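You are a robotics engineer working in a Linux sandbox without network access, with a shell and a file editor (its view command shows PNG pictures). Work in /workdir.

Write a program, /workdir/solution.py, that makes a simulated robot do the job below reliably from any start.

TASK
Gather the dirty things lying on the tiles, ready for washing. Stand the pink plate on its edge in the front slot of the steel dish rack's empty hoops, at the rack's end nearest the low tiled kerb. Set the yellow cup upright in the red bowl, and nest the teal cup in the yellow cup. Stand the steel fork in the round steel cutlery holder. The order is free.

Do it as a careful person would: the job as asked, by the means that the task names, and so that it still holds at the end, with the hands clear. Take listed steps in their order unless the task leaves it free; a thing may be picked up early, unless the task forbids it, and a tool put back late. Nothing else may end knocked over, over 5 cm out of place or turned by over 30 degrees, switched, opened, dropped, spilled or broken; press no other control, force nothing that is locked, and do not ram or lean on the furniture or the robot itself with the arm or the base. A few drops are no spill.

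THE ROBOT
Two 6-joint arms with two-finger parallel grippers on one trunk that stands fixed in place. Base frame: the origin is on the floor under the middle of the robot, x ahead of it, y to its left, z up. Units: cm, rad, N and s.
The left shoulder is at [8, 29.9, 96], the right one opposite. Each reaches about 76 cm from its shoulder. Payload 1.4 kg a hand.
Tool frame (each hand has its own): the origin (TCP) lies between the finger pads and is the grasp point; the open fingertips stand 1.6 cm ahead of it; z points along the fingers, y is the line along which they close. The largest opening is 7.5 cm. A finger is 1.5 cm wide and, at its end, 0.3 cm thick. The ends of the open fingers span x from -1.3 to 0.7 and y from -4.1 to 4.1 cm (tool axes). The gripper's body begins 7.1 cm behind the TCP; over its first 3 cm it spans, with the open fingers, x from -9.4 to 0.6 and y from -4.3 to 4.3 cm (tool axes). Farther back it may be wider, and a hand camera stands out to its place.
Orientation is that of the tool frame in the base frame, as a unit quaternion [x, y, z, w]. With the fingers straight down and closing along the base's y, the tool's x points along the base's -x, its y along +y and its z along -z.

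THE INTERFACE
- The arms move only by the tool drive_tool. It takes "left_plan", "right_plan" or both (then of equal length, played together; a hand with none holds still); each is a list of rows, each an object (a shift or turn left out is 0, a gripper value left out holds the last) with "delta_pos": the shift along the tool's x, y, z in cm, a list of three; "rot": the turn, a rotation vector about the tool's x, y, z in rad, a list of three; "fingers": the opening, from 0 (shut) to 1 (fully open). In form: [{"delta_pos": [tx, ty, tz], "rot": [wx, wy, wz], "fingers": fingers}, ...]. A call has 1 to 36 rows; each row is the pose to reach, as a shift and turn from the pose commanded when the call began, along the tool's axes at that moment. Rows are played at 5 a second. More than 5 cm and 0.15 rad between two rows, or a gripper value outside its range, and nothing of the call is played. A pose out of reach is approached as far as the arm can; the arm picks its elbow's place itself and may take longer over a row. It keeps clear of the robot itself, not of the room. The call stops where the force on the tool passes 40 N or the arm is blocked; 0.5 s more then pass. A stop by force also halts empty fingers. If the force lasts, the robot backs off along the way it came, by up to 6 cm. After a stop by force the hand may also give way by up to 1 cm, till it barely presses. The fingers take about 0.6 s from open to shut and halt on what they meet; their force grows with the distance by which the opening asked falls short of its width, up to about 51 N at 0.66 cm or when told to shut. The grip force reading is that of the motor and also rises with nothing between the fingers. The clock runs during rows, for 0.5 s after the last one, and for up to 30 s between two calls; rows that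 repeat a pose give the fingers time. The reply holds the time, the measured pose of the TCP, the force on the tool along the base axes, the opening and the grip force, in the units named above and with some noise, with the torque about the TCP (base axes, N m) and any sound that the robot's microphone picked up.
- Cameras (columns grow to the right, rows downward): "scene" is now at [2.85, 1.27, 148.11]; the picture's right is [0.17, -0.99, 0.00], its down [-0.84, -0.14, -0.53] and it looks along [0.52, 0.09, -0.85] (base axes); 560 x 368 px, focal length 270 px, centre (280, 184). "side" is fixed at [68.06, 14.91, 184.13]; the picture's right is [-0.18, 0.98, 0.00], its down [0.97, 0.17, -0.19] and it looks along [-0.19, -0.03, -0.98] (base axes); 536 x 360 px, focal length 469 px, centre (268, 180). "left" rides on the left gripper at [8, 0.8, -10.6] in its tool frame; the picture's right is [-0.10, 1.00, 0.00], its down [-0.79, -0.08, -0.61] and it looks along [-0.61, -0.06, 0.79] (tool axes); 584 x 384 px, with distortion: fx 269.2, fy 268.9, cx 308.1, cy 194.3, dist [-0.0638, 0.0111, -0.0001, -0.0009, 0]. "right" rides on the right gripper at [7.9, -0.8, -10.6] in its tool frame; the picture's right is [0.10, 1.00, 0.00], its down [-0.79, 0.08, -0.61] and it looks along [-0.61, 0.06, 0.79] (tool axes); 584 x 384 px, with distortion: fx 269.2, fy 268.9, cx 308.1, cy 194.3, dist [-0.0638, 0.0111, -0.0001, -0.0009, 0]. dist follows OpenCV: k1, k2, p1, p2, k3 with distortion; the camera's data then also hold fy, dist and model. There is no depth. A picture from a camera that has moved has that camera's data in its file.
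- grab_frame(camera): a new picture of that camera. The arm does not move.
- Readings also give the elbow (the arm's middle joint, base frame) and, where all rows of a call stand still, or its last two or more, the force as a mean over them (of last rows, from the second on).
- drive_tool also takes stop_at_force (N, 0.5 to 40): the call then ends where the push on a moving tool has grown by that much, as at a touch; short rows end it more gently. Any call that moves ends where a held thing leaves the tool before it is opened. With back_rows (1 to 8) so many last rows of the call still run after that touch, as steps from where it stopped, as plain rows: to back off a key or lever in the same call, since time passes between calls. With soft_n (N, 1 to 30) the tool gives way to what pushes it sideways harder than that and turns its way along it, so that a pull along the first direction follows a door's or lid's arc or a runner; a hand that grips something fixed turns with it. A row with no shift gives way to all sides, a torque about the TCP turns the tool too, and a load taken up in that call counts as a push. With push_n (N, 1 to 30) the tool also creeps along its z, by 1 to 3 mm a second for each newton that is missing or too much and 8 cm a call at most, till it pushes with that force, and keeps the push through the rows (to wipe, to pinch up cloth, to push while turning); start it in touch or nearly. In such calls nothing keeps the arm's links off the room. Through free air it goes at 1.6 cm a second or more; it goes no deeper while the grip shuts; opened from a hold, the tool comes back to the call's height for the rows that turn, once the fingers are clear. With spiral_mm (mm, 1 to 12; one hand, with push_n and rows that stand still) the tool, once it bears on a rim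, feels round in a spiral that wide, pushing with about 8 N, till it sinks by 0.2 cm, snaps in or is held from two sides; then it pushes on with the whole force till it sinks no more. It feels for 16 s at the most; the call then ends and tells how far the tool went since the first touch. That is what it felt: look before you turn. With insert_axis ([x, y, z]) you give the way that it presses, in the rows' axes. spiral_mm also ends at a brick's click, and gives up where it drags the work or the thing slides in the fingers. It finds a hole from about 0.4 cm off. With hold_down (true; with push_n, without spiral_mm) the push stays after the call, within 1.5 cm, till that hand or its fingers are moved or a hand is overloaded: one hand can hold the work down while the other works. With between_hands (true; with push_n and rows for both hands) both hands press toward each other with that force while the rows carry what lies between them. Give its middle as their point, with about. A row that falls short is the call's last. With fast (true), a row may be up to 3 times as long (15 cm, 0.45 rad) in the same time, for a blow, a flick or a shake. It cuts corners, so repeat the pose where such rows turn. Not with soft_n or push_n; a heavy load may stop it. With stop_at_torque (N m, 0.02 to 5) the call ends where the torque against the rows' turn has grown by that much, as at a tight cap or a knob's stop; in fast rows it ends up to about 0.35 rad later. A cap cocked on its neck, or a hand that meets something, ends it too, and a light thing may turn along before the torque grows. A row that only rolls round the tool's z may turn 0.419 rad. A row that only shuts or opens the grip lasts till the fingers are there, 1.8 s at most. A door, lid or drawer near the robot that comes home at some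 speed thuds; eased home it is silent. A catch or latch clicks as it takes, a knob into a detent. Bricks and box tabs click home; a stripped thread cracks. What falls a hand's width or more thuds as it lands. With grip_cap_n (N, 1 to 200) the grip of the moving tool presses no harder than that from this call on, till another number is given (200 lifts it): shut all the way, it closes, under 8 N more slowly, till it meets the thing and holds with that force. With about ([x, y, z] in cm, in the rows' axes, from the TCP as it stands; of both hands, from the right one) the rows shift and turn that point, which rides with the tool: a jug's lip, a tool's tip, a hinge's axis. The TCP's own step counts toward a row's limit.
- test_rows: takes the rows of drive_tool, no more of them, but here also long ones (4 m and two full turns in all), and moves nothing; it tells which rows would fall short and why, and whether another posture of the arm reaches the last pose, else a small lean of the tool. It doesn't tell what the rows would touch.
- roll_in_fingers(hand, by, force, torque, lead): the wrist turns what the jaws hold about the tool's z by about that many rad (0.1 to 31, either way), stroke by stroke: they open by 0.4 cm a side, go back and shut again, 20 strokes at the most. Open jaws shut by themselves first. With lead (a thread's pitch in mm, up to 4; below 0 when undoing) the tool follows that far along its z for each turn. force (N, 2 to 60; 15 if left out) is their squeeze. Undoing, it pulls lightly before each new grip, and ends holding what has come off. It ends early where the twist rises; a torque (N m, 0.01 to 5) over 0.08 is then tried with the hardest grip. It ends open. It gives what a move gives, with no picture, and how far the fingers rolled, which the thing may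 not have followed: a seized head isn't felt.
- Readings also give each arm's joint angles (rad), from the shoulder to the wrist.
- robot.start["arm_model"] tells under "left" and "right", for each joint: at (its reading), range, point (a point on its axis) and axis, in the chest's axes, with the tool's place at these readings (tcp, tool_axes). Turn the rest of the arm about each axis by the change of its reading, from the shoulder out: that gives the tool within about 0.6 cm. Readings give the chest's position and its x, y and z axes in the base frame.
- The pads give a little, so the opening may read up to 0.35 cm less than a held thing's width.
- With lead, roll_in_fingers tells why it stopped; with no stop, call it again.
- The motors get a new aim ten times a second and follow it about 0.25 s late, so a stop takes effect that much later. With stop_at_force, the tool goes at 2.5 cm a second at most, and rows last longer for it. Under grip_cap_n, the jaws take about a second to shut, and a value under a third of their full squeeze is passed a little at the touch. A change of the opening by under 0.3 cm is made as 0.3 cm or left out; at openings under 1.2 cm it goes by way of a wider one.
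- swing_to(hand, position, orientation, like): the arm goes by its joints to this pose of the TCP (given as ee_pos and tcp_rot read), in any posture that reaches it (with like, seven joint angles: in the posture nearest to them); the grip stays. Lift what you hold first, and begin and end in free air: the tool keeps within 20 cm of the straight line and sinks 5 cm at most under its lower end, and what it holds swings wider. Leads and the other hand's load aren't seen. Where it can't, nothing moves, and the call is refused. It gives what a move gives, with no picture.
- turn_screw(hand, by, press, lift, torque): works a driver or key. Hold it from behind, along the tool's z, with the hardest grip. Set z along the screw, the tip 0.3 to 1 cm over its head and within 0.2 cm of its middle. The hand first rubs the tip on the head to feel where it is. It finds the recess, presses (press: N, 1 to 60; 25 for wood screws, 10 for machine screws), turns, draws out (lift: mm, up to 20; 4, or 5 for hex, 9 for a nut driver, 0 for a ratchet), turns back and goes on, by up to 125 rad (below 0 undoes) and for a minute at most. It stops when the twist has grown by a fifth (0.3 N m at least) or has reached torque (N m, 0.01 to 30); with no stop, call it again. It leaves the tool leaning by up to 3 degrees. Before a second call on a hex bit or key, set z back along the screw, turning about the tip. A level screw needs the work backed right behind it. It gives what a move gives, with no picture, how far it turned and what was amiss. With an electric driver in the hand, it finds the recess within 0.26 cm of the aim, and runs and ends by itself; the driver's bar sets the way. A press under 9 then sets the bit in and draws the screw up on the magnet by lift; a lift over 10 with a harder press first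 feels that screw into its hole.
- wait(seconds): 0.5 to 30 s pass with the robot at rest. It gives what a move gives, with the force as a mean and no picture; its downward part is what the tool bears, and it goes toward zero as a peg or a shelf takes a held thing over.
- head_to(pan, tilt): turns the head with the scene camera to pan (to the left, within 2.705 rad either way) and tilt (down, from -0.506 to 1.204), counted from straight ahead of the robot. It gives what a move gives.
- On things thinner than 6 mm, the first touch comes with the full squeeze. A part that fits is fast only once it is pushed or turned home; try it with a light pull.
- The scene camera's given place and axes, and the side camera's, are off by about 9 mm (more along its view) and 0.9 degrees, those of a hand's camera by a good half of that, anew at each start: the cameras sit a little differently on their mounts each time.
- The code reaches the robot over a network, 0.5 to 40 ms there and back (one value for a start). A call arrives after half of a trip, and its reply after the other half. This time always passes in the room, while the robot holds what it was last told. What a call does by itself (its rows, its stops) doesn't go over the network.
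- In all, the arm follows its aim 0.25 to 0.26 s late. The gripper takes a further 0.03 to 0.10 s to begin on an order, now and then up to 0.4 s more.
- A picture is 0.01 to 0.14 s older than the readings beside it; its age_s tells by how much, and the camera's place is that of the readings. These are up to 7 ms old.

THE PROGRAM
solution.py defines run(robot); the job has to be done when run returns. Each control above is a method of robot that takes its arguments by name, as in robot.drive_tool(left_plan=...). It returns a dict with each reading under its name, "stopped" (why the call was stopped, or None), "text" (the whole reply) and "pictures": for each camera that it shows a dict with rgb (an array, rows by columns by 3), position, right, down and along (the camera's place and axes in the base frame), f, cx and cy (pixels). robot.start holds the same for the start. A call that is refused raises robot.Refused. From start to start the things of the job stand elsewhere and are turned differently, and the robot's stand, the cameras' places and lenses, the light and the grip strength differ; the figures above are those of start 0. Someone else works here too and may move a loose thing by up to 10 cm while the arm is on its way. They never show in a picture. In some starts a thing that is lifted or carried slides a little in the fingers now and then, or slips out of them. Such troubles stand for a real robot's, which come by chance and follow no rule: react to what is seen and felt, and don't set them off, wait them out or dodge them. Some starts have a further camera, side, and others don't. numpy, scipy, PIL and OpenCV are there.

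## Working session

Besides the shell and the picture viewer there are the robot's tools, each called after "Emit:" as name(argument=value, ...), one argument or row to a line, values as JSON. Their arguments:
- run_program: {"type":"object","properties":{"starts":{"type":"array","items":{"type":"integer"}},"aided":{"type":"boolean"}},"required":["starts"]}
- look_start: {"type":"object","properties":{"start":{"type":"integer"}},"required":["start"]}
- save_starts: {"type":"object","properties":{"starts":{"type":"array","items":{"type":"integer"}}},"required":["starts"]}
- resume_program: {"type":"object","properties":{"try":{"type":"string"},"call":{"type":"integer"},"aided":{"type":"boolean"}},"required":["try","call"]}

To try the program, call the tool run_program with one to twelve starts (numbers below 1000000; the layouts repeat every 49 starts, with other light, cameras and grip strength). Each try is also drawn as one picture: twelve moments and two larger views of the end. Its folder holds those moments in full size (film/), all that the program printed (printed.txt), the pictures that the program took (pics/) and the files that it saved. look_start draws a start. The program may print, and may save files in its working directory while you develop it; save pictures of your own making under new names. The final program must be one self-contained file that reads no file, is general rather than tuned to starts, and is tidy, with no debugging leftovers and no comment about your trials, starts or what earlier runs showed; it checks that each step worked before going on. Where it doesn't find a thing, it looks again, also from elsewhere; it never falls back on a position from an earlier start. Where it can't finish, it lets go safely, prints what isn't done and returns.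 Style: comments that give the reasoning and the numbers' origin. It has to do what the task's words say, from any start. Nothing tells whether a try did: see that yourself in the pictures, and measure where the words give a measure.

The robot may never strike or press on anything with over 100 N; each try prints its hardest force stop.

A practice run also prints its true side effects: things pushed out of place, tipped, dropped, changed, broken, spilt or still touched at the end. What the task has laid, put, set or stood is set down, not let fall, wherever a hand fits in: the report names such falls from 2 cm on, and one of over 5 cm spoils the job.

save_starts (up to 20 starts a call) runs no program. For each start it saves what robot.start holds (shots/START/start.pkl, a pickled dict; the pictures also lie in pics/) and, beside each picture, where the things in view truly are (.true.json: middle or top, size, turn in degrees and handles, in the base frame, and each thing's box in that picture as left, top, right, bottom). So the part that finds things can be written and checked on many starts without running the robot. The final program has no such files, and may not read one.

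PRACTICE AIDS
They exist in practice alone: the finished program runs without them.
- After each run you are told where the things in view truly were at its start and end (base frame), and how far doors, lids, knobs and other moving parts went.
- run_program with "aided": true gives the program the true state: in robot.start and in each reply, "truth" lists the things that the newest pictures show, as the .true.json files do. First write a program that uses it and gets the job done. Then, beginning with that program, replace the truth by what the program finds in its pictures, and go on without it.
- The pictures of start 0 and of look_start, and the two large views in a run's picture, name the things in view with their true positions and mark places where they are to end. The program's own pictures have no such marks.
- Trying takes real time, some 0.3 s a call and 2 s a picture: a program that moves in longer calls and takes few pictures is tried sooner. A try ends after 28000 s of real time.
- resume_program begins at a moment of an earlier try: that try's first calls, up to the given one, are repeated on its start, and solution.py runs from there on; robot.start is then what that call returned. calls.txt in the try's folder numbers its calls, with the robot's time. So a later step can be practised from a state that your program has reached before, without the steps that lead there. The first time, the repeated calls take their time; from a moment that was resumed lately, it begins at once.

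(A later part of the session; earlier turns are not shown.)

```bash
cd /workdir && cat src/p7_steps.py | head -420
```

```text
# --------------------------------------------------------------------------------------------
# The job
# --------------------------------------------------------------------------------------------
class Grip:
    """Tool poses in a thing's frame: to look at it from, to start the last bit from, to hold it."""

    def __init__(self, hover, near, hold, opening, force=200, widths=None, held=None, cost=0.0, rise=5.0):
        self.hover, self.near, self.hold = hover, near, hold
        self.held = inverse(hold) if held is None else held      # the thing's pose in the shut hand
        self.opening, self.force, self.widths, self.cost, self.rise = opening, force, widths, cost, rise


def cup_grip(azimuth, sense, pitch, lean=0.0):
    """A pinch of the wall's top 2.4 cm; the cup is too wide to be taken from outside.

    A hand that leans outward gets at a cup under something. It bites deeper and leans about the
    bite's middle, so that both fingers touch together and tip the cup up instead of shoving it.
    """
    bite = 2.4 + 2.5 * lean
    wall, hand = turn(2, azimuth) @ shift(3.5, 0, 8 - bite / 2), pointing(sense * math.pi / 2, pitch)
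    hover, near, hold = (wall @ turn(1, lean) @ shift(z=up + 1.6 - bite / 2) @ hand
                         for up in (5.5 + lean, 3.2 + lean, 0))
    held = inverse(wall @ shift(z=1.6 - bite / 2) @ hand)
    return Grip(hover, near, hold, 4 + 2 * lean, 25, (0.15, 1.1 + lean), held, 2 * lean, 5 - 5 * lean)


def cup_clasp(azimuth, slant, facing):
    """Around a fallen cup 2.2 cm from its foot, where it is 6 cm wide.

    The hand slants toward the foot, and with facing above 0 its camera is on the mouth's side.
    """
    hold = (shift(z=2.2) @ turn(2, azimuth) @ turn(1, -math.pi / 2 - slant)
            @ pointing(0, 0, math.pi if facing > 0 else 0))
    return Grip(hold @ shift(z=-8), hold @ shift(z=-5), hold, FULL_GAP, 12, (4.8, 7.0))


def plate_grip(azimuth, roll):
    """A bite along the wall, which slopes by 27 degrees. Only one 4 cm deep keeps the plate's angle."""
    rim = shift(10.7, 0, 3.2) @ pointing(math.pi, (90 - 27) * DEG) @ shift(x=-0.3) @ turn(2, roll) @ shift(z=-1.6)
    poses = shift(z=2.5) @ rim @ shift(z=-3), rim @ shift(z=-1.2), rim @ shift(z=4)
    return Grip(*turn(2, azimuth) @ poses, 3.0, 200, (0.5, 1.5), inverse(poses[2]))   # held: x toward the bite


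def fork_spread(tool):
    """How wide the part of the fork is that comes between the fingers, which are 47 degree wedges."""
    x, y, z = carry(inverse(tool), FORK_POINTS).T
    return 2 * np.abs(y[(x < 1) & (z < 2.7 + 1.07 * x)]).max()


def fork_grip(rest, x, facing, tilt, skew=0.0):
    """A pinch at x along a fork that rests this way, the camera toward the tines or away (facing).

    Both fingertips touch the tiles, since the flat handle rolls out of a pinch that leans sideways.
    Fingers that come down askew turn the fork straight as they shut.
    """
    back, spine, ahead = carry(rest, fork_points(x + np.array([-0.7, 0, 0.7])))
    station = (inverse(rest) @ shift(*spine[:2], 0.2)
               @ turn(2, math.atan2(*(ahead - back)[1::-1]) + (0 if facing > 0 else math.pi)))
    hand = pointing(0, tilt, math.pi) @ shift(z=-1.5)
    place = station @ turn(2, skew)
    # The hand camera sees what is less than 6 cm to its side of the fingers.
    unseen = carry(inverse(place @ shift(z=7) @ hand), fork_points(9.0 * facing))[0] - 6
    hover = place @ shift(max(0, unseen) / math.cos(tilt), 0, 7) @ hand
    # It holds best in a deep bite near its centre of gravity, with nothing wider between the fingers.
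    edges = carry(rest, fork_points(x, (-1, 1)))
    bite, wider = edges[:, 2].max(), fork_spread(station @ hand) - abs(edges[1, 1] - edges[0, 1])
    opening = fork_spread(place @ hand) + 2.2
    cost = (1.1 / min(bite, 1.1)) ** 2 - 1 + (x / 8) ** 2 + max(0, wider) + (skew / 0.7) ** 2
    return Grip(hover, place @ shift(z=2.6) @ hand, place @ hand, opening, 25, (0.12, 2.9),
                inverse(station @ hand), cost if bite > 0.5 and opening <= FULL_GAP else math.inf)


def slot_way(lean, spin):
    """The plate's poses from above the hoops down to the rails, a good cm clear of both hoops."""
    x = 0.5 + 0.06 * (lean / DEG - 35)
    return [in_slot(x - 0.26 * up, lean, up, spin) for up in (11.5, 7, 2.5, 0)]


def in_holder(held, end, azimuth, lean):
    """The tool in the holder's frame, with that end of the fork (1: tines) on the floor.

    The fork leans away from the hand, about 2.5 cm from the wall at its foot and at the rim.
    """
    foot, neck = carry(held, fork_points(np.array([9.7, -1.5]) * end))
    pitch = math.atan2(*(foot - neck)[::2]) - lean
    return (turn(2, azimuth) @ shift(-2.2, 0, HOLDER_FLOOR - TILES) @ pointing(0, pitch) @ shift(*-foot))


def least(options):
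    """The option, a tuple that begins with its effort, that takes the least."""
    return min(options, key=lambda option: option[0], default=(math.inf,))


def easiest(options, thing):
    effort, *best = least(options)
    if effort == math.inf:
        raise Trouble(f"no arm can take the {thing.name} and bring it to its place")
    return best


class Job(Workplace):
    def __init__(self, robot):
        super().__init__(robot)
        self.tried = []                        # (arm, tool pose) of each grip that was begun
        self.origin = None                     # the tool's pose where the thing in hand was taken

    # ---- choosing ----

    def effort(self, arm, poses, obstacles, gap):
        """Grows as poses come close to the arm's limits or to obstacles; infinite beyond them."""
        postures = list(itertools.takewhile(lambda q: slack(q) > LEAST_SLACK, map(arm.posture, poses)))
        if len(postures) < len(poses):
            return math.inf
        reach = min(map(slack, postures)) - LEAST_SLACK
        room = min(arm.clearance(q, obstacles, gap, working=True) for q in postures)
        return 0.1 / min(reach, 0.5) + 1.5 / min(room, 4) if room > 0.3 else math.inf

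    def taking(self, arm, pose, grip, obstacles):
        """The effort of a grip on a thing at this pose; one like a grip that went wrong counts for more."""
        hold = pose @ grip.hold
        if slack(arm.posture(hold)) <= LEAST_SLACK:
            return math.inf
        again = sum(other is arm and np.all(np.less(apart(old, hold), (4, 0.6))) for other, old in self.tried)
        poses = [pose @ grip.hover, pose @ grip.near, hold, shift(z=grip.rise) @ hold]
        return self.effort(arm, poses, obstacles, grip.opening) + grip.cost + 0.4 * again

    def laying(self, arm, down, obstacles, gap):
        """The effort of coming down to a tool pose and drawing back from it."""
        return self.effort(arm, [down, shift(z=4) @ down, down @ shift(z=-6)], obstacles, gap)

    def room_around(self, thing, pose):
        """How far each part of a thing at this pose stays from other things and from the counter's edge."""
        spheres = carry_spheres(pose, thing.spheres)
        boxes, cylinders, others = self.obstacles(self.arms[0], (thing,))
        return np.hstack([spheres[:, :1] - COUNTER_EDGE - 1, box_gaps(spheres, boxes[1:]),
                          cylinder_gaps(spheres, cylinders), sphere_gaps(spheres, others)]).min(1)

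    def has_room(self, thing, pose):
        return self.room_around(thing, pose).min() > 2

    def can_slide(self, thing, poses):
        """Whether a thing passes through these poses without coming up against anything."""
        needed = np.minimum(self.room_around(thing, thing.pose) - 0.4, 0.6)
        return all(np.all(self.room_around(thing, pose) > needed) for pose in poses)

    def strokes(self, thing, tips):
        """Efforts of drawing the tips of shut fingers through these points, with each arm and slant."""
        for arm in self.arms:
            obstacles = self.obstacles(arm, (thing,))
            for heading, (pitch, roll) in itertools.product(range(0, 360, 20), ((0, 0), (15, 0), (25, 90), (25, -90))):
                way = [shift(*tip) @ pointing(heading * DEG, pitch * DEG, roll * DEG) @ shift(z=-1.6) for tip in tips]
                poses = [way[0] @ shift(z=-7), *way, way[-1] @ shift(z=-6)]
                yield self.effort(arm, poses, obstacles, 0) + pitch / 50, arm, poses

    # ---- taking and letting go ----

    def refit(self, view, thing):
        """Places a thing as the hand camera sees it, so that what is left of the arm's error cancels."""
        if thing is self.fork:
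            pose, score = fit_fork(view, thing.pose, way_up(thing.pose))
            seen = score > 0.27
        else:
            pose, share = fit_outline([view], thing, thing.pose, np.array([1.5, 1.5, 0.4, 0, 0, 0.2]))
            seen = share > 0.25
        if not seen or np.any(np.greater(apart(pose, thing.pose), (2.5, 0.3))):
            raise Trouble(f"the {thing.name} is not where it was")
        thing.pose = pose

    def reach_for(self, arm, thing, grip):
        self.tried.append((arm, thing.pose @ grip.hold))
        arm.travel(arm.posture(thing.pose @ grip.hover), gap=grip.opening)
        self.refit(arm.look(), thing)
        arm.glide(thing.pose @ grip.near, within=0.25)

    def close(self, arm, grip):
        arm.fingers(0, grip_cap_n=grip.force)
        return grip.widths[0] < arm.gap < grip.widths[1]

    def lift(self, arm, thing, grip):
        self.origin = arm.tool()
        arm.thing, arm.held = thing, grip.held
        arm.glide(shift(z=grip.rise) @ self.origin)
        self.check_hand(arm)

    def check_hand(self, arm):
        if not arm.gripping:
            raise Trouble(f"the {arm.thing.name} has slipped from the fingers")

    def look_in_hand(self, arm):
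        """Measures how the round thing in hand sits now; it may have slid."""
        self.check_hand(arm)
        view = arm.look()
        pose = arm.tool() @ arm.held
        for _ in range(4):                     # each fit stays near its start, so a long slide takes several
            pose, share = fit_outline([view], arm.thing, pose, LOOSE / 2)
        if share < 0.3:
            raise Trouble(f"the {arm.thing.name} does not sit in the fingers as it should")
        arm.held = inverse(arm.tool()) @ pose
        return view

    def let_go(self, arm, opening):
        if arm.thing:
            arm.thing.pose = arm.tool() @ arm.held
            self.fork_may_stand |= arm.thing is self.fork
        arm.fingers(opening)
        arm.thing = None

    def back_out(self, arm):
        """Draws the open fingers straight back, clear of what they were around."""
        ways = [arm.tool() @ shift(z=-6), arm.tool() @ shift(z=-4), shift(z=5) @ arm.tool()]
        for goal in ways:
            q = arm.posture(goal)
            if slack(q) > 0.05 and arm.own_room(q, arm.hand()) > 0:
                arm.glide(goal, within=0.8)
                return

    def lay_down(self, arm, rest, opening):
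        arm.travel(arm.posture(shift(z=4) @ rest))
        arm.lower(rest)
        self.let_go(arm, opening)
        self.back_out(arm)

    def slide(self, thing, ways):
        """Pushes a thing over the tiles in the best of these ways: (effort left, new pose, fingertips' points)."""
        best = least((later + effort, arm, poses, goal) for later, goal, tips in sorted(ways, key=lambda w: w[0])[:16]
                     for effort, arm, poses in self.strokes(thing, tips))
        if best[0] == math.inf:
            return False
        arm, (hover, *stroke), goal = easiest([best], thing)
        self.calibrate(arm, stroke[:1])
        arm.travel(arm.posture(hover), gap=0)
        view = arm.look()
        if thing is self.plate:                # a stroke that misses the fork does no harm
            self.refit(view, thing)
        arm.glide(stroke[0] @ shift(z=-1.5), within=0.3)
        for pose in stroke:
            arm.glide(pose, step=0.8)
        thing.pose = goal
        return True

    def recover(self):
        """After trouble: sets what is still in hand down where it was taken, and gets the fingers clear."""
        for arm in self.arms:
            for _ in range(3):
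                try:
                    opening = min(FULL_GAP, arm.gap + 2.5)
                    if arm.thing and arm.gripping:
                        if slack(arm.posture(shift(z=5) @ arm.tool())) > 0.05:
                            arm.glide(shift(z=5) @ arm.tool(), within=1.5)
                        self.lay_down(arm, self.origin, opening)
                    elif arm.thing or arm.gap < 2.5 or arm.gripping:
                        self.dropped |= {arm.thing} - {None}
                        self.let_go(arm, opening)
                    if arm.clearance(arm.q, self.obstacles(arm)) < 2.5:
                        self.back_out(arm)
                    break
                except Trouble as trouble:
                    print(f"clearing up: {trouble}")

    # ---- the steps ----

    def cup_options(self, cup, pose, puts):
        """Efforts of pinching the cup at this pose and setting it in, with the container's options given."""
        obstacles = {arm: self.obstacles(arm, (cup,), hollow=self.dishes) for arm in self.arms}
        for effort, arm, grips, put in puts:
            for grip in grips:
                yield effort + self.taking(arm, pose, grip, obstacles[arm]), arm, grip, put

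    def cup_spots(self, cup, puts, limit, obstacles):
        """Poses in which a cup can be left on the tiles, each with the effort that then remains.

        Let go at a tilt of under 33 degrees, it rights itself; from more it settles on its side.
        """
        raising = [cup_clasp(0, -50 * DEG, 1)] + [cup_grip(math.pi, sense, 20 * DEG) for sense in (1, -1)]
        for spot in [carry(cup.pose, cup.middle)[:2], *itertools.product(range(-50, -25, 6), range(-36, 19, 6))]:
            standing = on_tiles(cup, spot, 0, 0)
            later = least(self.cup_options(cup, standing, puts))[0] if self.has_room(cup, standing) else math.inf
            for tilt, yaw in itertools.product((0, 15, 80, 110), range(0, 360, 45)):
                pose = on_tiles(cup, spot, yaw * DEG, tilt * DEG)
                if later < limit and self.has_room(cup, pose):
                    rest = settled(cup, pose)
                    more = 0 if tilt < 45 else 2 + min(
                        self.taking(arm, rest, grip, obstacles[arm]) for arm in self.arms for grip in raising)
                    yield later + more + 2 * apart(pose, rest)[1] + apart(pose, cup.pose)[0] / 40, pose

    def move_cup(self, cup, puts, limit):
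        """Stands a fallen or hemmed-in cup where it takes less effort than the limit, or lays it better."""
        obstacles = {arm: self.obstacles(arm, (cup,), hollow=self.dishes) for arm in self.arms}
        azimuths = np.arange(0, 360, 15) * DEG
        kinds = [[cup_grip(a, sense, pitch * DEG, lean * DEG) for a in azimuths] for sense in (1, -1)
                 for pitch in (10, 30, 42) for lean in ((0, 18, 32, 42) if cup.pose[2, 2] > 0.95 else (0,))]
        # Slanted toward the mouth, the jaws' slide would meet the rim unless it is on the foot's side.
        kinds += [[cup_clasp(a, slant * DEG, facing) for a in azimuths] for facing in (1, -1)
                  for slant in (-55, -45, -35, -15, 0, 15, 30, 45, 60) if slant >= 0 or facing > 0]
        takes = [least((self.taking(arm, cup.pose, grip, obstacles[arm]), arm, grip, grips[0]) for grip in grips)
                 for arm in self.arms for grips in kinds]
        best = (math.inf,)
        for (effort, arm, grip, put), (later, pose) in itertools.product(
                takes, self.cup_spots(cup, puts, limit, obstacles)):
            if effort + later < best[0]:
                down = pose @ inverse(put.held)
                laying = self.laying(arm, down, obstacles[arm], grip.opening)
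                best = least([best, (effort + laying + later, arm, grip, down)])
        if best[0] == math.inf:
            return False
        arm, grip, down = easiest([best], cup)
        self.calibrate(arm, [cup.pose @ grip.hold])
        self.take_cup(arm, cup, grip)
        self.lay_down(arm, down, grip.opening)
        self.doubtful.add(cup)                 # it may roll
        return True

    def take_cup(self, arm, cup, grip):
        self.reach_for(arm, cup, grip)
        arm.glide(cup.pose @ grip.hold)
        if apart(arm.tool(), cup.pose @ grip.hold)[0] > 0.7:
            arm.glide(cup.pose @ grip.hold)
        if not self.close(arm, grip):
            raise Trouble(f"the fingers missed the {cup.name}")
        self.lift(arm, cup, grip)

    def set_cup(self, cup, container, rise):
        """Sets a cup into a container, where it comes to stand that much higher than the container."""
        seat = shift(*container.pose[:3, 3] + UP * rise)
        above = container.height + 3 - rise
        puts = []
        # A hand that slants by more than 20 degrees loses a cup below it from its camera's sight.
        pitches = (20, 10, 30) if container is self.bowl else (20, 10)
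        for arm, sense, pitch in itertools.product(self.arms, (1, -1), pitches):
            obstacles = self.obstacles(arm, (cup, self.yellow), hollow=(self.bowl,))
            grips = [cup_grip(a * DEG, sense, pitch * DEG) for a in range(0, 360, 15)]
            effort, put = least((self.effort(arm, [seat @ grip.hold, shift(z=above) @ seat @ grip.hold,
                                                   seat @ grip.hold @ shift(z=-6)], obstacles, 3), grip)
                                for grip in grips)
            if effort < math.inf:
                puts.append((effort + abs(pitch - 20) / 50, arm, grips, put))
        best = least(self.cup_options(cup, cup.pose, puts))
        if best[0] > 4.5 and self.move_cup(cup, puts, best[0] - 1.5):
            return
        arm, grip, put = easiest([best], cup)
        spin = put.hold @ inverse(grip.hold)

        self.calibrate(arm, [cup.pose @ grip.hold, seat @ put.hold])
        self.take_cup(arm, cup, grip)

        arm.travel(arm.posture(shift(z=above) @ seat @ put.hold))
        self.refit(self.look_in_hand(arm), container)
        axis = container.pose[:3, 2]
        seat = twist(np.r_[container.pose[:3, 3] + axis * rise, np.cross(UP, axis)])
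        goal = seat @ spin @ inverse(arm.held)
        arm.glide(shift(z=1.5 if container is self.bowl else 4.3) @ goal, within=0.2)
        if arm.lower(goal) > 1.5:
            raise Trouble(f"the {cup.name} does not go down into the {container.name}")
        self.let_go(arm, 2.5)
        self.back_out(arm)

    def set_yellow(self):
        self.set_cup(self.yellow, self.bowl, YELLOW_SEAT - TILES)

    def nest_teal(self):
        self.set_cup(self.teal, self.yellow, TEAL_SEAT - YELLOW_SEAT)

    def push_poses(self, arm, tool, spin):
        """Tool poses in which the lower fingertip tips the released plate upright; None if too far."""
        tip = np.array([0, -math.copysign(2.25, tool[2, 1]), 1.6])
        start, end = carry(tool, tip), carry(in_slot(-0.5, 3 * DEG, 0, spin), (8.3, 0, 2.7))
        for pitch in range(0, 41, 5):          # a flatter hand reaches farther
            poses = [shift(*start + (end - start) * k + UP * math.sin(k * math.pi))
                     @ turn(1, -pitch * DEG * k) @ shift(*-start) @ tool for k in (0.25, 0.5, 0.75, 1)]
            if min(slack(arm.posture(pose)) for pose in poses) > LEAST_SLACK + 0.02:
                return poses
        return None

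    def slot_options(self, arm, held):
        """Efforts of standing the plate in the slot with each lean and spin."""
        obstacles = self.obstacles(arm, (self.plate,))
        for lean, spin in itertools.product((35, 40, 45), range(-40, 41, 10)):
            poses = [pose @ inverse(held) for pose in slot_way(lean * DEG, spin * DEG)]
            effort = self.effort(arm, poses, obstacles, 4.5)
            if effort < math.inf and self.push_poses(arm, poses[-1], spin * DEG):
                yield effort + (lean - 35) / 10 + abs(spin) / 60, lean * DEG, spin * DEG

    def plate_options(self, pose, slots):
        """Efforts of taking the plate at this pose and racking it, with the slot's options given."""
        for effort, arm, roll, lean, spin in slots:
            obstacles = self.obstacles(arm, (self.plate,))
            for azimuth in range(0, 360, 10):
                grip = plate_grip(azimuth * DEG, roll)
                yield effort + self.taking(arm, pose, grip, obstacles), arm, grip, lean, spin

    def draw_plate(self, slots, limit):
        """Draws a hemmed-in plate by its inner wall to where it takes less effort than the limit."""
        plate, ways = self.plate, []
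        middle = np.array([*plate.pose[:2, 3], TILES + 1])
        for spot in itertools.product(range(-44, -23, 2), range(-18, 11, 4)):
            move = (*spot, TILES + 1) - middle
            goal, length = shift(*move) @ plate.pose, np.linalg.norm(move)
            if length > 4 and self.can_slide(plate, between(plate.pose, goal, 8)):
                room = np.clip(self.room_around(plate, goal).min(), 0.5, 3)
                later = least(self.plate_options(goal, slots))[0] + length / 25 + 2 / room
                if later < limit:
                    # The tips meet the wall 6 cm from the middle; there it is too low to tip the plate.
                    ways.append((later, goal, [middle, middle + move + 6 * unit(move)]))
        return self.slide(plate, ways)

    def rack_plate(self):
        """The rack is too far for a hand from above, so the plate goes in leaning and is then tipped up."""
        plate, slots = self.plate, []
        for arm, roll in itertools.product(self.arms, (math.pi / 2, -math.pi / 2)):
            effort, *how = least(self.slot_options(arm, plate_grip(0, roll).held))
            if effort < math.inf:
                slots.append((effort, arm, roll, *how))
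        best = least(self.plate_options(plate.pose, slots))
        if best[0] > 4.5 and self.draw_plate(slots, best[0] - 1.5):
            return
        arm, grip, lean, spin = easiest([best], plate)

        self.calibrate(arm, [plate.pose @ grip.hold, slot_way(lean, spin)[-1] @ inverse(grip.held)])
```

```bash
cd /workdir && sed -n 420,620p src/p7_steps.py
```

```text
        self.calibrate(arm, [plate.pose @ grip.hold, slot_way(lean, spin)[-1] @ inverse(grip.held)])
        self.reach_for(arm, plate, grip)
        for deeper in (0, 0.5, 1.0):
            arm.glide(plate.pose @ grip.hold @ shift(z=deeper), step=0.8)
            if self.close(arm, grip):
                break
            arm.fingers(grip.opening)
        else:
            raise Trouble("the fingers get no firm bite on the plate")
        self.lift(arm, plate, grip)
        arm.travel(arm.posture(slot_way(lean, spin)[0] @ inverse(arm.held)))
        rest, spin = self.thread_plate(arm)
        arm.fingers(2.0)
        self.let_go(arm, 4.5)
        self.tip_up(arm, rest, spin)

    def thread_plate(self, arm):
        """Lowers the plate between the hoops; if it slides in the fingers or catches, it starts afresh."""
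        for _ in range(3):
            self.look_in_hand(arm)
            lean, spin = easiest(self.slot_options(arm, arm.held), self.plate)
            *way, rest = [pose @ inverse(arm.held) for pose in slot_way(lean, spin)]
            bite = arm.gap
            for pose in way:
                arm.glide(pose, step=0.8, within=0.35)
                if abs(arm.gap - bite) > 0.07 or apart(arm.tool(), pose)[0] > 0.7:
                    break
            else:
                if arm.lower(rest) < 1.5:
                    return rest, spin
            self.check_hand(arm)
            arm.glide(way[0], step=0.8, within=0.7)
        raise Trouble("the plate does not go down between the hoops")

    def tip_up(self, arm, rest, spin):
        plate = self.plate
        poses = self.push_poses(arm, arm.tool(), spin) or self.push_poses(arm, rest, spin)
        for pose in poses:
            arm.glide(pose, step=0.6)
        arm.glide(poses[-1])
        plate.pose = in_slot(-0.5, 0)
        self.back_out(arm)

    def holder_options(self, arm, held, end):
        """Efforts of standing the fork in the holder from each direction and with each lean."""
        obstacles = self.obstacles(arm, (self.fork,), hollow=(self.holder,))
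        for azimuth, lean in itertools.product(range(0, 360, 20), (20, 10)):
            inside = in_holder(held, end, azimuth * DEG, lean * DEG)
            rest = self.holder.pose @ inside
            effort = self.effort(arm, [rest, shift(z=14) @ rest, rest @ shift(z=-6)], obstacles, 2.5)
            yield effort + (20 - lean) / 40, inside

    def fork_options(self, pose, stands):
        """Efforts of taking the fork at this pose and standing it, with the holder's options given."""
        obstacles = {arm: self.obstacles(arm, (self.fork,)) for arm in self.arms}
        for effort, arm, grip, inside in stands:
            yield effort + self.taking(arm, pose, grip, obstacles[arm]), arm, grip, inside

    def take_fork(self, arm, grip):
        self.reach_for(arm, self.fork, grip)
        if arm.lower(self.fork.pose @ grip.hold, press=0.6) > 0.9:
            raise Trouble("the fingertips do not get down to the tiles")
        if not self.close(arm, grip):
            raise Trouble("the fingers missed the fork")
        self.lift(arm, self.fork, grip)

    def sweep_fork(self, limit):
        """Swings a hemmed-in fork to where taking it is less effort than the limit, or toward the open tiles.

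        It rests on the end of its handle and the back of its head; pushed near one, it turns about the other.
        """
        fork, rest, ways = self.fork, way_up(self.fork.pose), []
        obstacles = {arm: self.obstacles(arm, (fork,)) for arm in self.arms}
        grips = [fork_grip(rest, x, facing, tilt * DEG)
                 for x in (0.5, 4.5) for facing in (1, -1) for tilt in range(-30, 31, 15)]
        for (pivot, stations), side, angle in itertools.product(
                ((-9, (2.5, 8)), (5, (-3,))), (1, -1), (20, 40, 60, 80)):
            poses = [level(fork.pose) @ shift(pivot) @ turn(2, part * side * angle * DEG) @ shift(-pivot) @ rest
                     for part in np.linspace(0, 1, 5)]
            if self.can_slide(fork, poses):
                later = min(12, *(self.taking(arm, poses[-1], grip, obstacles[arm])
                                  for arm in self.arms for grip in grips))
                far = np.linalg.norm(poses[-1][:3, 3] - WORK_MIDDLE)
                for x in stations if later < limit else ():
                    y, onward = carry(rest, fork_points(x))[1], side * np.sign(x - pivot)
                    tips = [carry(level(pose), (x, y - onward * behind, 0.1))
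                            for pose, behind in zip(poses, (3.0, 1.3, 1.3, 1.3, 1.3))]
                    ways.append((later + far / 10 + (x / 8) ** 2, poses[-1], tips))
        return self.slide(fork, ways)

    def move_fork(self, rest, stands, limit):
        """Takes an awkwardly lying fork anyhow, and lays it where it takes less effort than the limit."""
        fork, takes, spots = self.fork, [], []
        for arm in self.arms:
            obstacles = self.obstacles(arm, (fork,))
            for x, facing, tilt, skew in itertools.product(
                    (-4.5, -2, 0.5, 2, 4.5, 7.5), (1, -1), range(-45, 31, 15), (0, -25, 25, -45, 45)):
                grip = fork_grip(rest, x, facing, tilt * DEG, skew * DEG)
                takes.append((self.taking(arm, fork.pose, grip, obstacles), arm, grip))
        if least(takes)[0] > 4 and self.sweep_fork(least(takes)[0] - 1):
            return True
        for x, y, yaw in itertools.product((-44, -36, -28), (-22, -12, -2), range(0, 360, 30)):
            spot = shift(x, y, TILES) @ turn(2, yaw * DEG) @ rest
            if self.has_room(fork, spot):
                spots.append((least(self.fork_options(spot, stands[:8]))[0], spot))
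        options = []
        for effort, arm, grip in sorted(takes, key=lambda take: take[0])[:25]:
            obstacles = self.obstacles(arm, (fork,))
            for later, spot in spots:
                if later < limit and effort < math.inf:
                    down = spot @ inverse(grip.held)
                    laying = self.laying(arm, down, obstacles, 3.2)
                    options.append((effort + laying + later + apart(spot, fork.pose)[0] / 40, arm, grip, down))
        if least(options)[0] == math.inf:
            return False
        arm, grip, down = easiest(options, fork)
        self.calibrate(arm, [fork.pose @ grip.hold])
        self.take_fork(arm, grip)
        self.lay_down(arm, down, arm.gap + 2.2)
        return True

    def stand_fork(self):
        """The end on the camera's side goes down: the tines, unless it lies face down and is taken by them."""
        fork, stands = self.fork, []
        rest = way_up(fork.pose)
        end, stations = (1, (0.5, -1.5, -3.5)) if rest[2, 2] > -0.7 else (-1, (3.5, 5))
        for arm, x, tilt in itertools.product(self.arms, stations, range(-20, 31, 10)):
            grip = fork_grip(rest, x, end, tilt * DEG)
            effort, inside = least(self.holder_options(arm, grip.held, end))
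            if effort < math.inf:
                stands.append((effort, arm, grip, inside))
        stands.sort(key=lambda stand: stand[0] + stand[2].cost)
        best = least(self.fork_options(fork.pose, stands))
        if best[0] > 4.5 and self.move_fork(rest, stands, best[0] - 1):
            return
        arm, grip, inside = easiest([best], fork)

        rest = self.holder.pose @ inside
        self.calibrate(arm, [fork.pose @ grip.hold, rest])
        self.take_fork(arm, grip)
        arm.travel(arm.posture(shift(z=14) @ rest))
        self.check_hand(arm)
        pose = self.see([self.overview()], self.holder)
        if pose is not None and apart(pose, self.holder.pose)[0] > 1.5:
            raise Trouble("the cutlery holder is not where it was")
        arm.glide(shift(z=12.5) @ rest, within=0.5)
        arm.glide(shift(z=2.5) @ rest, within=0.5)
        if arm.lower(rest) > 3:
            raise Trouble("the fork does not go down into the holder")
        self.let_go(arm, arm.gap + 1.7)
        self.back_out(arm)
        self.check_fork()

    def check_fork(self):
        """Steel hardly shows in steel; but had the fork missed the holder, it would lie on the tiles."""
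        for arm in self.arms:
            self.park(arm)
        views = [self.overview()]
        views += filter(None, [self.look_at(self.holder.pose[:2, 3], views)])
        pose = self.see(views, self.holder)
        if pose is None or math.dist(pose[:2, 3], self.fork.pose[:2, 3]) > HOLDER_RIM + 1:
            raise Trouble("the cutlery holder is not where the fork was let go")
        if self.fork_clue(views)[1] > FORK_CLUE:
            raise Trouble("the fork has fallen beside the holder")
        self.placed.add(self.fork)

    def work(self):
        """Does step after step, and looks afresh after each; returns what is left undone."""
        steps = {self.yellow: (self.set_yellow, self.bowl), self.teal: (self.nest_teal, self.yellow),
                 self.plate: (self.rack_plate, self.plate), self.fork: (self.stand_fork, self.holder)}
        attempts = dict.fromkeys(steps, 0)
        self.find_room()
        while True:
            self.survey()
            # What merely fell into its place is taken again and set down properly.
            undone = [thing for thing in steps if thing not in self.placed - self.dropped]
            ready = [thing for thing in undone if thing.pose is not None and attempts[thing] < 8
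                     and steps[thing][1].pose is not None and steps[thing][1] not in set(undone) - {thing}]
            if not ready:
                return [thing.name for thing in undone]
            thing = min(ready, key=lambda thing: attempts[thing] // 3)   # doing the others may make room
            attempts[thing] += 1
            self.dropped.discard(thing)
            try:
                steps[thing][0]()
            except Trouble as trouble:
                print(f"{thing.name}: {trouble}")
                self.doubtful |= {thing, self.yellow} if thing is self.teal else {thing}
                self.recover()


def run(robot):
    try:
        undone = Job(robot).work()
    except Trouble as trouble:
        undone = [f"the whole job, since {trouble}"]
    print("Not done: " + ", ".join(undone) if undone else "All four things are in their places.")
```

```bash
cd /workdir && cat src/p4_space.py src/p5_arm.py
```

```text
# --------------------------------------------------------------------------------------------
# Free space. The robot and its load are clouds of spheres (x, y, z, radius); the room is made
# of boxes and upright cylinders.
# --------------------------------------------------------------------------------------------
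FIXED_BOXES = np.array([                       # x from, to; y from, to; z from, to
    (-200, 200, -200, 200, 0, TILES),          # the counter's level
    (37, 200, -200, 200, 0, 250),              # back wall
    (-200, 200, -200, -95, 0, 250),            # side wall
    (-60, 37, -95, -72, 0, 106),               # ledge along it
    (-60, 37, -95, -80, 0, 135),               # what stands on the ledge
    (-50, -39, -90, -64, 108, 123),            # tap with its lever
    (-31, 37, 24, 33, 0, 80),                  # kerb
    (-11.5, 30, -62, 9.5, 0, RAIL_TOP + 0.3),  # rack up to its rails
    (-12, 0, -7, 13, 0, 78),                   # slab under the rack's foot
    (-21, -10, -35, -27, 0, 77.1),             # scouring sponge
    (2.4, 30, -9, 9, 0, 95),                   # hoops behind the slot
    (-3.6, -2.2, -6, 6, 0, 94.8),              # the first hoop, its top
    (-3.6, -2.2, -9, 9, 0, 92.5),              # and its flanks
    (-6, 30, -62, -9.5, 0, 104),               # dishes in the rack
    (28, 37, -64, 11, 0, 125),                 # the rack's tall back
    (-30, -12, -64, -55, 0, 98),               # handle of the wok turner
    (-55, -17, -70, -56, 84, 89)], float)      # the pot's handles
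FIXED_CYLINDERS = [(-36, -63, 14.8, 88)]       # x, y, radius, top: the wash pot
# A pan's handle sticks out of the rack. A touch would upset the dishes on it, so it is made 6 mm thicker.
PAN_HANDLE = np.linspace((-16.4, -17.2, 92.8, 2.2), (-4, -23.8, 88, 2.2), 9)
# The robot's shelf and mast in the base frame, from where test_rows says that a hand would meet them.
OWN_BOXES = np.array([(-10, 14.7, -41.7, 41.7, 80.3, 86), (-12, 7, -7, 7, 0, 160)], float)

FINGER_SPHERES = np.array([                    # y counted outward from the pad
    (-0.15, 0.15, 1.15, 0.5), (-0.7, 0.3, -0.3, 1.0), (-0.6, 0.7, -2.5, 1.1), (-3.0, 0.3, -2.5, 1.0),
    (-0.8, 1.3, -5.0, 1.5), (-3.5, 0.8, -5.0, 1.5), (-6.0, 0.3, -5.0, 1.0),
    (-1.0, 1.8, -7.5, 1.6), (-4.4, 1.5, -7.5, 1.8), (-7.8, 1.0, -7.5, 1.6)])
HAND_SPHERES = np.array(
    [(x, y, -8.8, 1.9) for x in (-7.7, -4.4, -1.1) for y in (-2.7, 0, 2.7)]        # the jaws' slide
    + [(-4.4, 0, -12.5, 3.6), (-4.4, 0, -16.6, 4.0)]                               # the motors
    + [(2.0, 0, -12.0, 1.8), (5.2, 0, -12.0, 1.8), (8.7, 0, -11.7, 2.8)])          # the camera
LINK_SPHERES = (
    np.array([(0, 0, 11, 4.5), (0, 0, 18, 5.0), (0, 0, 26, 6.5)]),                 # upper arm
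    np.array([(-5, 0, 2, 6.0), (-6, 0, 9, 4.5), (-6, 0, 15, 4.2), (-6, 0, 20, 4.2), (-6, 0, 24.5, 4.5)]),
    np.array([(0, 0, 3.5, 4.0), (6, 0, 0, 4.0), (4.5, 0, 4.5, 3.5)]))              # wrist link


def hand_spheres(gap):
    finger = FINGER_SPHERES + (0, gap / 2, 0, 0)
    return np.vstack([finger, finger * (1, -1, 1, 1), HAND_SPHERES])


def carry_spheres(pose, spheres):
    return np.column_stack([carry(pose, spheres[:, :3]), spheres[:, 3]])


def box_gaps(spheres, boxes):
    beyond = np.maximum(boxes[:, 0::2] - spheres[:, None, :3], spheres[:, None, :3] - boxes[:, 1::2])
    outside = np.linalg.norm(np.maximum(beyond, 0), axis=2) + np.minimum(beyond.max(2), 0)
    return outside - spheres[:, 3:]


def cylinder_gaps(spheres, cylinders):
    cylinders = np.asarray(cylinders, float)
    aside = np.linalg.norm(spheres[:, None, :2] - cylinders[:, :2], axis=2) - cylinders[:, 2]
    above = spheres[:, 2:3] - cylinders[:, 3]
    outside = np.hypot(np.maximum(aside, 0), np.maximum(above, 0))
    return outside + np.minimum(np.maximum(aside, above), 0) - spheres[:, 3:]


def sphere_gaps(spheres, others):
    return np.linalg.norm(spheres[:, None, :3] - others[:, :3], axis=2) - spheres[:, 3:] - others[:, 3]


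# --------------------------------------------------------------------------------------------
# An arm: where it truly is, and how it gets elsewhere
# --------------------------------------------------------------------------------------------
# The readings are off by an offset at each joint (most at the wrist), by a shift of the arm's
# foot, by a small turn of the hand camera about the fingertips and by the shoulder's sag under
# the outstretched arm. Their usual sizes, from comparing hand pictures with readings:
ARM_ERRORS = np.r_[np.array([0.9, 0.9, 0.9, 2.7, 2.2, 2.7]) * DEG, 1.2, 1.0, 0.6, [0.3 * DEG] * 3, 0.6 * DEG]
USUAL_SAG = 1.4 * DEG
PICTURE_NOISE = np.diag([0.12] * 3 + [0.3 * DEG] * 3) ** 2     # what those errors leave unexplained
LEAST_SLACK = 0.07                             # the robot itself keeps 0.05 rad off the joints' ends


def true_joints(q, errors):
    outreach = math.sin(q[1]) + 0.6 * math.sin(q[1] + q[2] - FOREARM_KINK) - 0.9   # the shoulder's load
    return q + errors[:6] + (0, (USUAL_SAG + errors[12]) * outreach, 0, 0, 0, 0)


class Arm:
    def __init__(self, place, name):
        self.place, self.name, self.side = place, name, 1 if name == "left" else -1
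        self.errors, self.doubt = np.zeros(len(ARM_ERRORS)), np.diag(ARM_ERRORS ** 2)
        self.thing, self.held = None, None     # what the hand holds, and its pose in the tool frame
        self.shyness = 0.0                     # further distance to keep from the robot's body
        view = View(place.reading["pictures"][name])
        self.stated_eye = inverse(forward(self.side, self.q)) @ view.pose
        self.eye, _ = fit_hand_camera(view.at(self.stated_eye), self.gap)

    @property
    def q(self):
        return np.delete(self.place.reading[self.name + "_joint angles"], 2)   # the third is fixed

    @property
    def gap(self):
        return self.place.reading[self.name + "_finger_gap"]

    @property
    def gripping(self):
        """Empty fingers shut to nothing, and fingers that have come loose press with nothing."""
        return self.gap > 0.15 and self.place.reading[self.name + "_grasp_force"] > 5

    def tool(self, q=None, errors=None):
        """The tool's true pose in the room at the joint readings q."""
        q, errors = self.q if q is None else q, self.errors if errors is None else errors
        return self.place.base @ shift(*errors[6:9]) @ forward(self.side, true_joints(q, errors))

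    def posture(self, tool):
        """The joint readings at which the tool truly has this pose; None if out of reach."""
        q = backward(self.side, inverse(self.place.base @ shift(*self.errors[6:9])) @ tool)
        return None if q is None else 2 * q - true_joints(q, self.errors)

    def camera(self, q):
        """The hand camera's pose, how it changes with the errors, and its covariance."""
        def pose(errors):
            return self.tool(q, errors) @ twist(np.r_[0, 0, 0, errors[9:12]]) @ self.eye

        back = inverse(pose(self.errors))
        slope = jacobian(lambda errors: untwist(back @ pose(errors)), self.errors)
        return inverse(back), slope, slope @ self.doubt @ slope.T + PICTURE_NOISE

    def look(self):
        """Takes a hand picture. Its tile joints place it, and correct the arm's errors as well."""
        view = View(self.place.robot.grab_frame(camera=self.name)["pictures"][self.name])
        q = backward(self.side, view.pose @ inverse(self.stated_eye))
        pose, slope, prior = self.camera(self.q if q is None else q)
        view = view.at(pose)
        # Joints are only found within 3 cm, so try several starts while the wrist is still unsure.
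        variances, ways = np.linalg.eigh(prior[3:, 3:])
        spans = [(0, -1.5, 1.5) if variance > DEG ** 2 else (0,) for variance in variances]
        spread = prior[:, 3:] @ ways / np.sqrt(variances)
        fits = [register(view, prior, spread @ span) for span in itertools.product(*spans)]
        x, posterior, agreeing = max(fits, key=lambda fit: fit[2])
        if agreeing >= 4 and x @ np.linalg.solve(prior, x) < 40:
            gain = self.doubt @ slope.T @ np.linalg.inv(prior)       # a Kalman filter's update
            self.errors = self.errors + gain @ x
            self.doubt = self.doubt - gain @ (prior - posterior) @ gain.T
            view = view.at(view.pose @ twist(x))
        view.grey[hand_mask(view, view.pose @ inverse(self.eye), self.gap)] = np.nan
        return view

    def unsureness(self, q, after=None):
        """Standard deviation (cm) of the fingertips' place at q, now or after a look from a posture."""
        doubt = self.doubt
        if after is not None:
            _, slope, prior = self.camera(after)
            doubt = doubt - doubt @ slope.T @ np.linalg.solve(prior + PICTURE_NOISE, slope @ doubt)
        slope = jacobian(lambda errors: self.tool(q, errors)[:3, 3], self.errors)
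        return math.sqrt(np.trace(slope @ doubt @ slope.T))

    # ---- free space ----

    def hand(self, gap=None, loaded=True):
        """The spheres of the hand and its load, in the tool frame."""
        hand = hand_spheres(self.gap if gap is None else gap)
        if self.thing and loaded:
            return np.vstack([hand, carry_spheres(self.held, self.thing.spheres)])
        return hand

    def spheres(self, q=None, hand=None):
        """The hand's spheres and the links' spheres, in the room."""
        foot = self.place.base @ shift(*self.errors[6:9])
        *frames, tool = links(self.side, true_joints(self.q if q is None else q, self.errors))
        return (carry_spheres(foot @ tool, self.hand() if hand is None else hand),
                np.vstack([carry_spheres(foot @ f, s) for f, s in zip(frames, LINK_SPHERES)]))

    def own_room(self, q, hand):
        """How much nearer the robot lets the hand come to its body; it goes by the readings.

        It keeps 1.9 cm, of which the large spheres already hold a part.
        """
        gaps = box_gaps(carry_spheres(forward(self.side, q), hand), OWN_BOXES).min(1)
        return (gaps - np.where(hand[:, 3] < 2, 1.9, 0.7)).min() - self.shyness

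    def clearance(self, q, obstacles, gap=None, working=False):
        """The least distance to anything. At work the load is left out and the tips may touch the tiles."""
        boxes, cylinders, others = obstacles
        local = self.hand(gap, loaded=not working)
        hand, arm = self.spheres(q, local)
        both = np.vstack([hand, arm + (0, 0, 0, 0.7)])      # the looks place the hand better than the links
        to_boxes = box_gaps(both, boxes)
        fingers_to_tiles = to_boxes[:2 * len(FINGER_SPHERES), 0]
        fingers_to_tiles[fingers_to_tiles > -0.3] += 3 * working
        return min(to_boxes.min(), cylinder_gaps(both, cylinders).min(), sphere_gaps(both, others).min(),
                   self.own_room(q, local),
                   sphere_gaps(hand, arm[:4]).min() + 2)    # the arm's own shape is known better

    def steps(self, start, end, length=3.2):
        """Postures after start up to end, turning all joints evenly; a row allows 5 cm, 0.15 rad."""
        count = 1
        while True:
            path = [start + (end - start) * k / count for k in range(count + 1)]
            poses = [forward(self.side, q) for q in path]
            worst = max(max(d / length, a / (0.035 * length))
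                        for d, a in map(apart, poses, poses[1:]))
            if worst <= 1:
                return path[1:]
            count = max(count + 1, math.ceil(count * worst))

    def route(self, start, end, obstacles, gap=None):
        """The shortest free way between two postures on a map of others; None if there is none."""
        tight = [(self.tool(q)[:3, 3], self.clearance(q, obstacles, gap)) for q in (start, end)]

        def free(q):
            # 2.5 cm covers the soft arm's lag; near a tighter start or end, less has to do.
            at = self.tool(q)[:3, 3]
            return self.clearance(q, obstacles, gap) > min(
                2.5, *(room - 0.2 + 0.15 * np.linalg.norm(at - point) for point, room in tight))

        if all(map(free, self.steps(start, end))):
            return self.steps(start, end)
        line = [start + (end - start) * k for k in (0, 0.25, 0.5, 0.75, 1)]
        stops = [self.posture(shift(z=up) @ self.tool(q)) for q in line for up in (2, 4, 7, 11, 16, 22)]
        stops += [self.posture(self.tool(q) @ shift(z=-back)) for q in (start, end) for back in (3, 7)]
        random = np.random.default_rng(0)
        stops += [q + random.normal(size=6) * width for q in line for width in np.linspace(0.08, 0.7, 90)]
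        stops = np.array([start, end] + [q for q in stops if slack(q) > LEAST_SLACK and free(q)])
        places = np.column_stack([[self.tool(q)[:3, 3] for q in stops], 15 * stops])
        lengths = np.linalg.norm(places[:, None] - places, axis=2) + 1
        legs = {}                              # only the legs of a shortest way get checked
        while len(legs) < 1500:
            total, before = dijkstra(lengths, indices=0, return_predecessors=True)
            if total[1] == math.inf:
                break
            path, b = [], 1
            while b:
                a = before[b]
                if (a, b) not in legs:
                    leg = self.steps(stops[a], stops[b])
                    legs[a, b] = leg if all(map(free, leg[len(leg) // 2:] + leg[:len(leg) // 2])) else None
                if legs[a, b] is None:
                    lengths[a, b] = lengths[b, a] = math.inf
                    break
                path, b = legs[a, b] + path, a
            else:
                return path
        return None

    # ---- moving ----

    def drive(self, rows, **options):
        robot = self.place.robot
        try:
            self.place.reading = robot.drive_tool(**{self.name + "_plan": rows}, **options)
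        except robot.Refused as refusal:
            raise Trouble(f"a move of the {self.name} arm was refused: {refusal}") from refusal

    def play(self, path, gap=None, **options):
        """Drives through postures. Rows count from the last command, which is near the reading."""
        while path:
            here = inverse(forward(self.side, self.q))
            rows = []
            for q in path[:36]:
                six = untwist(here @ forward(self.side, q))
                if rows and np.linalg.norm(six[3:]) > 2.8:           # a rotation vector flips at pi
                    break
                rows.append({"delta_pos": six[:3].tolist(), "rot": six[3:].tolist()})
                if gap is not None:
                    rows[-1]["fingers"] = gap / FULL_GAP
            end, path = path[len(rows) - 1], path[len(rows):]
            self.drive(rows, **options)
            if "meet the robot's body" in self.place.reading["text"] and apart(self.tool(), self.tool(end))[0] > 1:
                self.shyness += 0.4
                raise Trouble(f"the {self.name} arm is held off the robot's own body")
            if self.place.reading["stopped"]:
                raise Trouble(f"the {self.name} arm was stopped: {self.place.reading['stopped']}")
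            if path:
                path = self.steps(self.q, path[0]) + path[1:]

    def fingers(self, gap, **options):
        self.drive([{"fingers": gap / FULL_GAP}] * 2, **options)

    def travel(self, goal, gap=None):
        """Goes through free space to a posture."""
        if goal is None:
            raise Trouble(f"the {self.name} arm cannot reach")
        path = self.route(self.q, goal, self.place.obstacles(self), max(self.gap, gap or 0))
        if path is None:
            raise Trouble(f"the {self.name} arm has no free way")
        self.play(path, gap)

    def glide(self, goal, step=1.2, within=None):
        """Moves the tool straight to a pose.

        With within (cm) it goes on till the joints' friction is made up for, which is for free
        air only. Without, it is one move, and a touch presses with just 6 N for each cm too far.
        """
        for _ in range(4):
            distance, angle = apart(self.tool(), goal)
            count = max(1, math.ceil(max(distance / step, angle / (0.04 * step))))
            path = [self.posture(pose) for pose in between(self.tool(), goal, count)]
            if any(q is None for q in path):
                raise Trouble(f"the {self.name} arm cannot reach")
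            self.play(path)
            distance, angle = apart(self.tool(), goal)
            if within is None or max(distance, 8 * angle) < within:
                return

    def lower(self, goal, press=0.3):
        """Comes down to a pose in which something rests; returns how far above it that ended."""
        for _ in range(2):
            self.glide(shift(z=-press) @ goal, step=0.8)
            above = self.tool()[2, 3] - goal[2, 3]
            if not 0.3 < above < 1.6:          # only this much can be the joints' friction
                break
        return above
```

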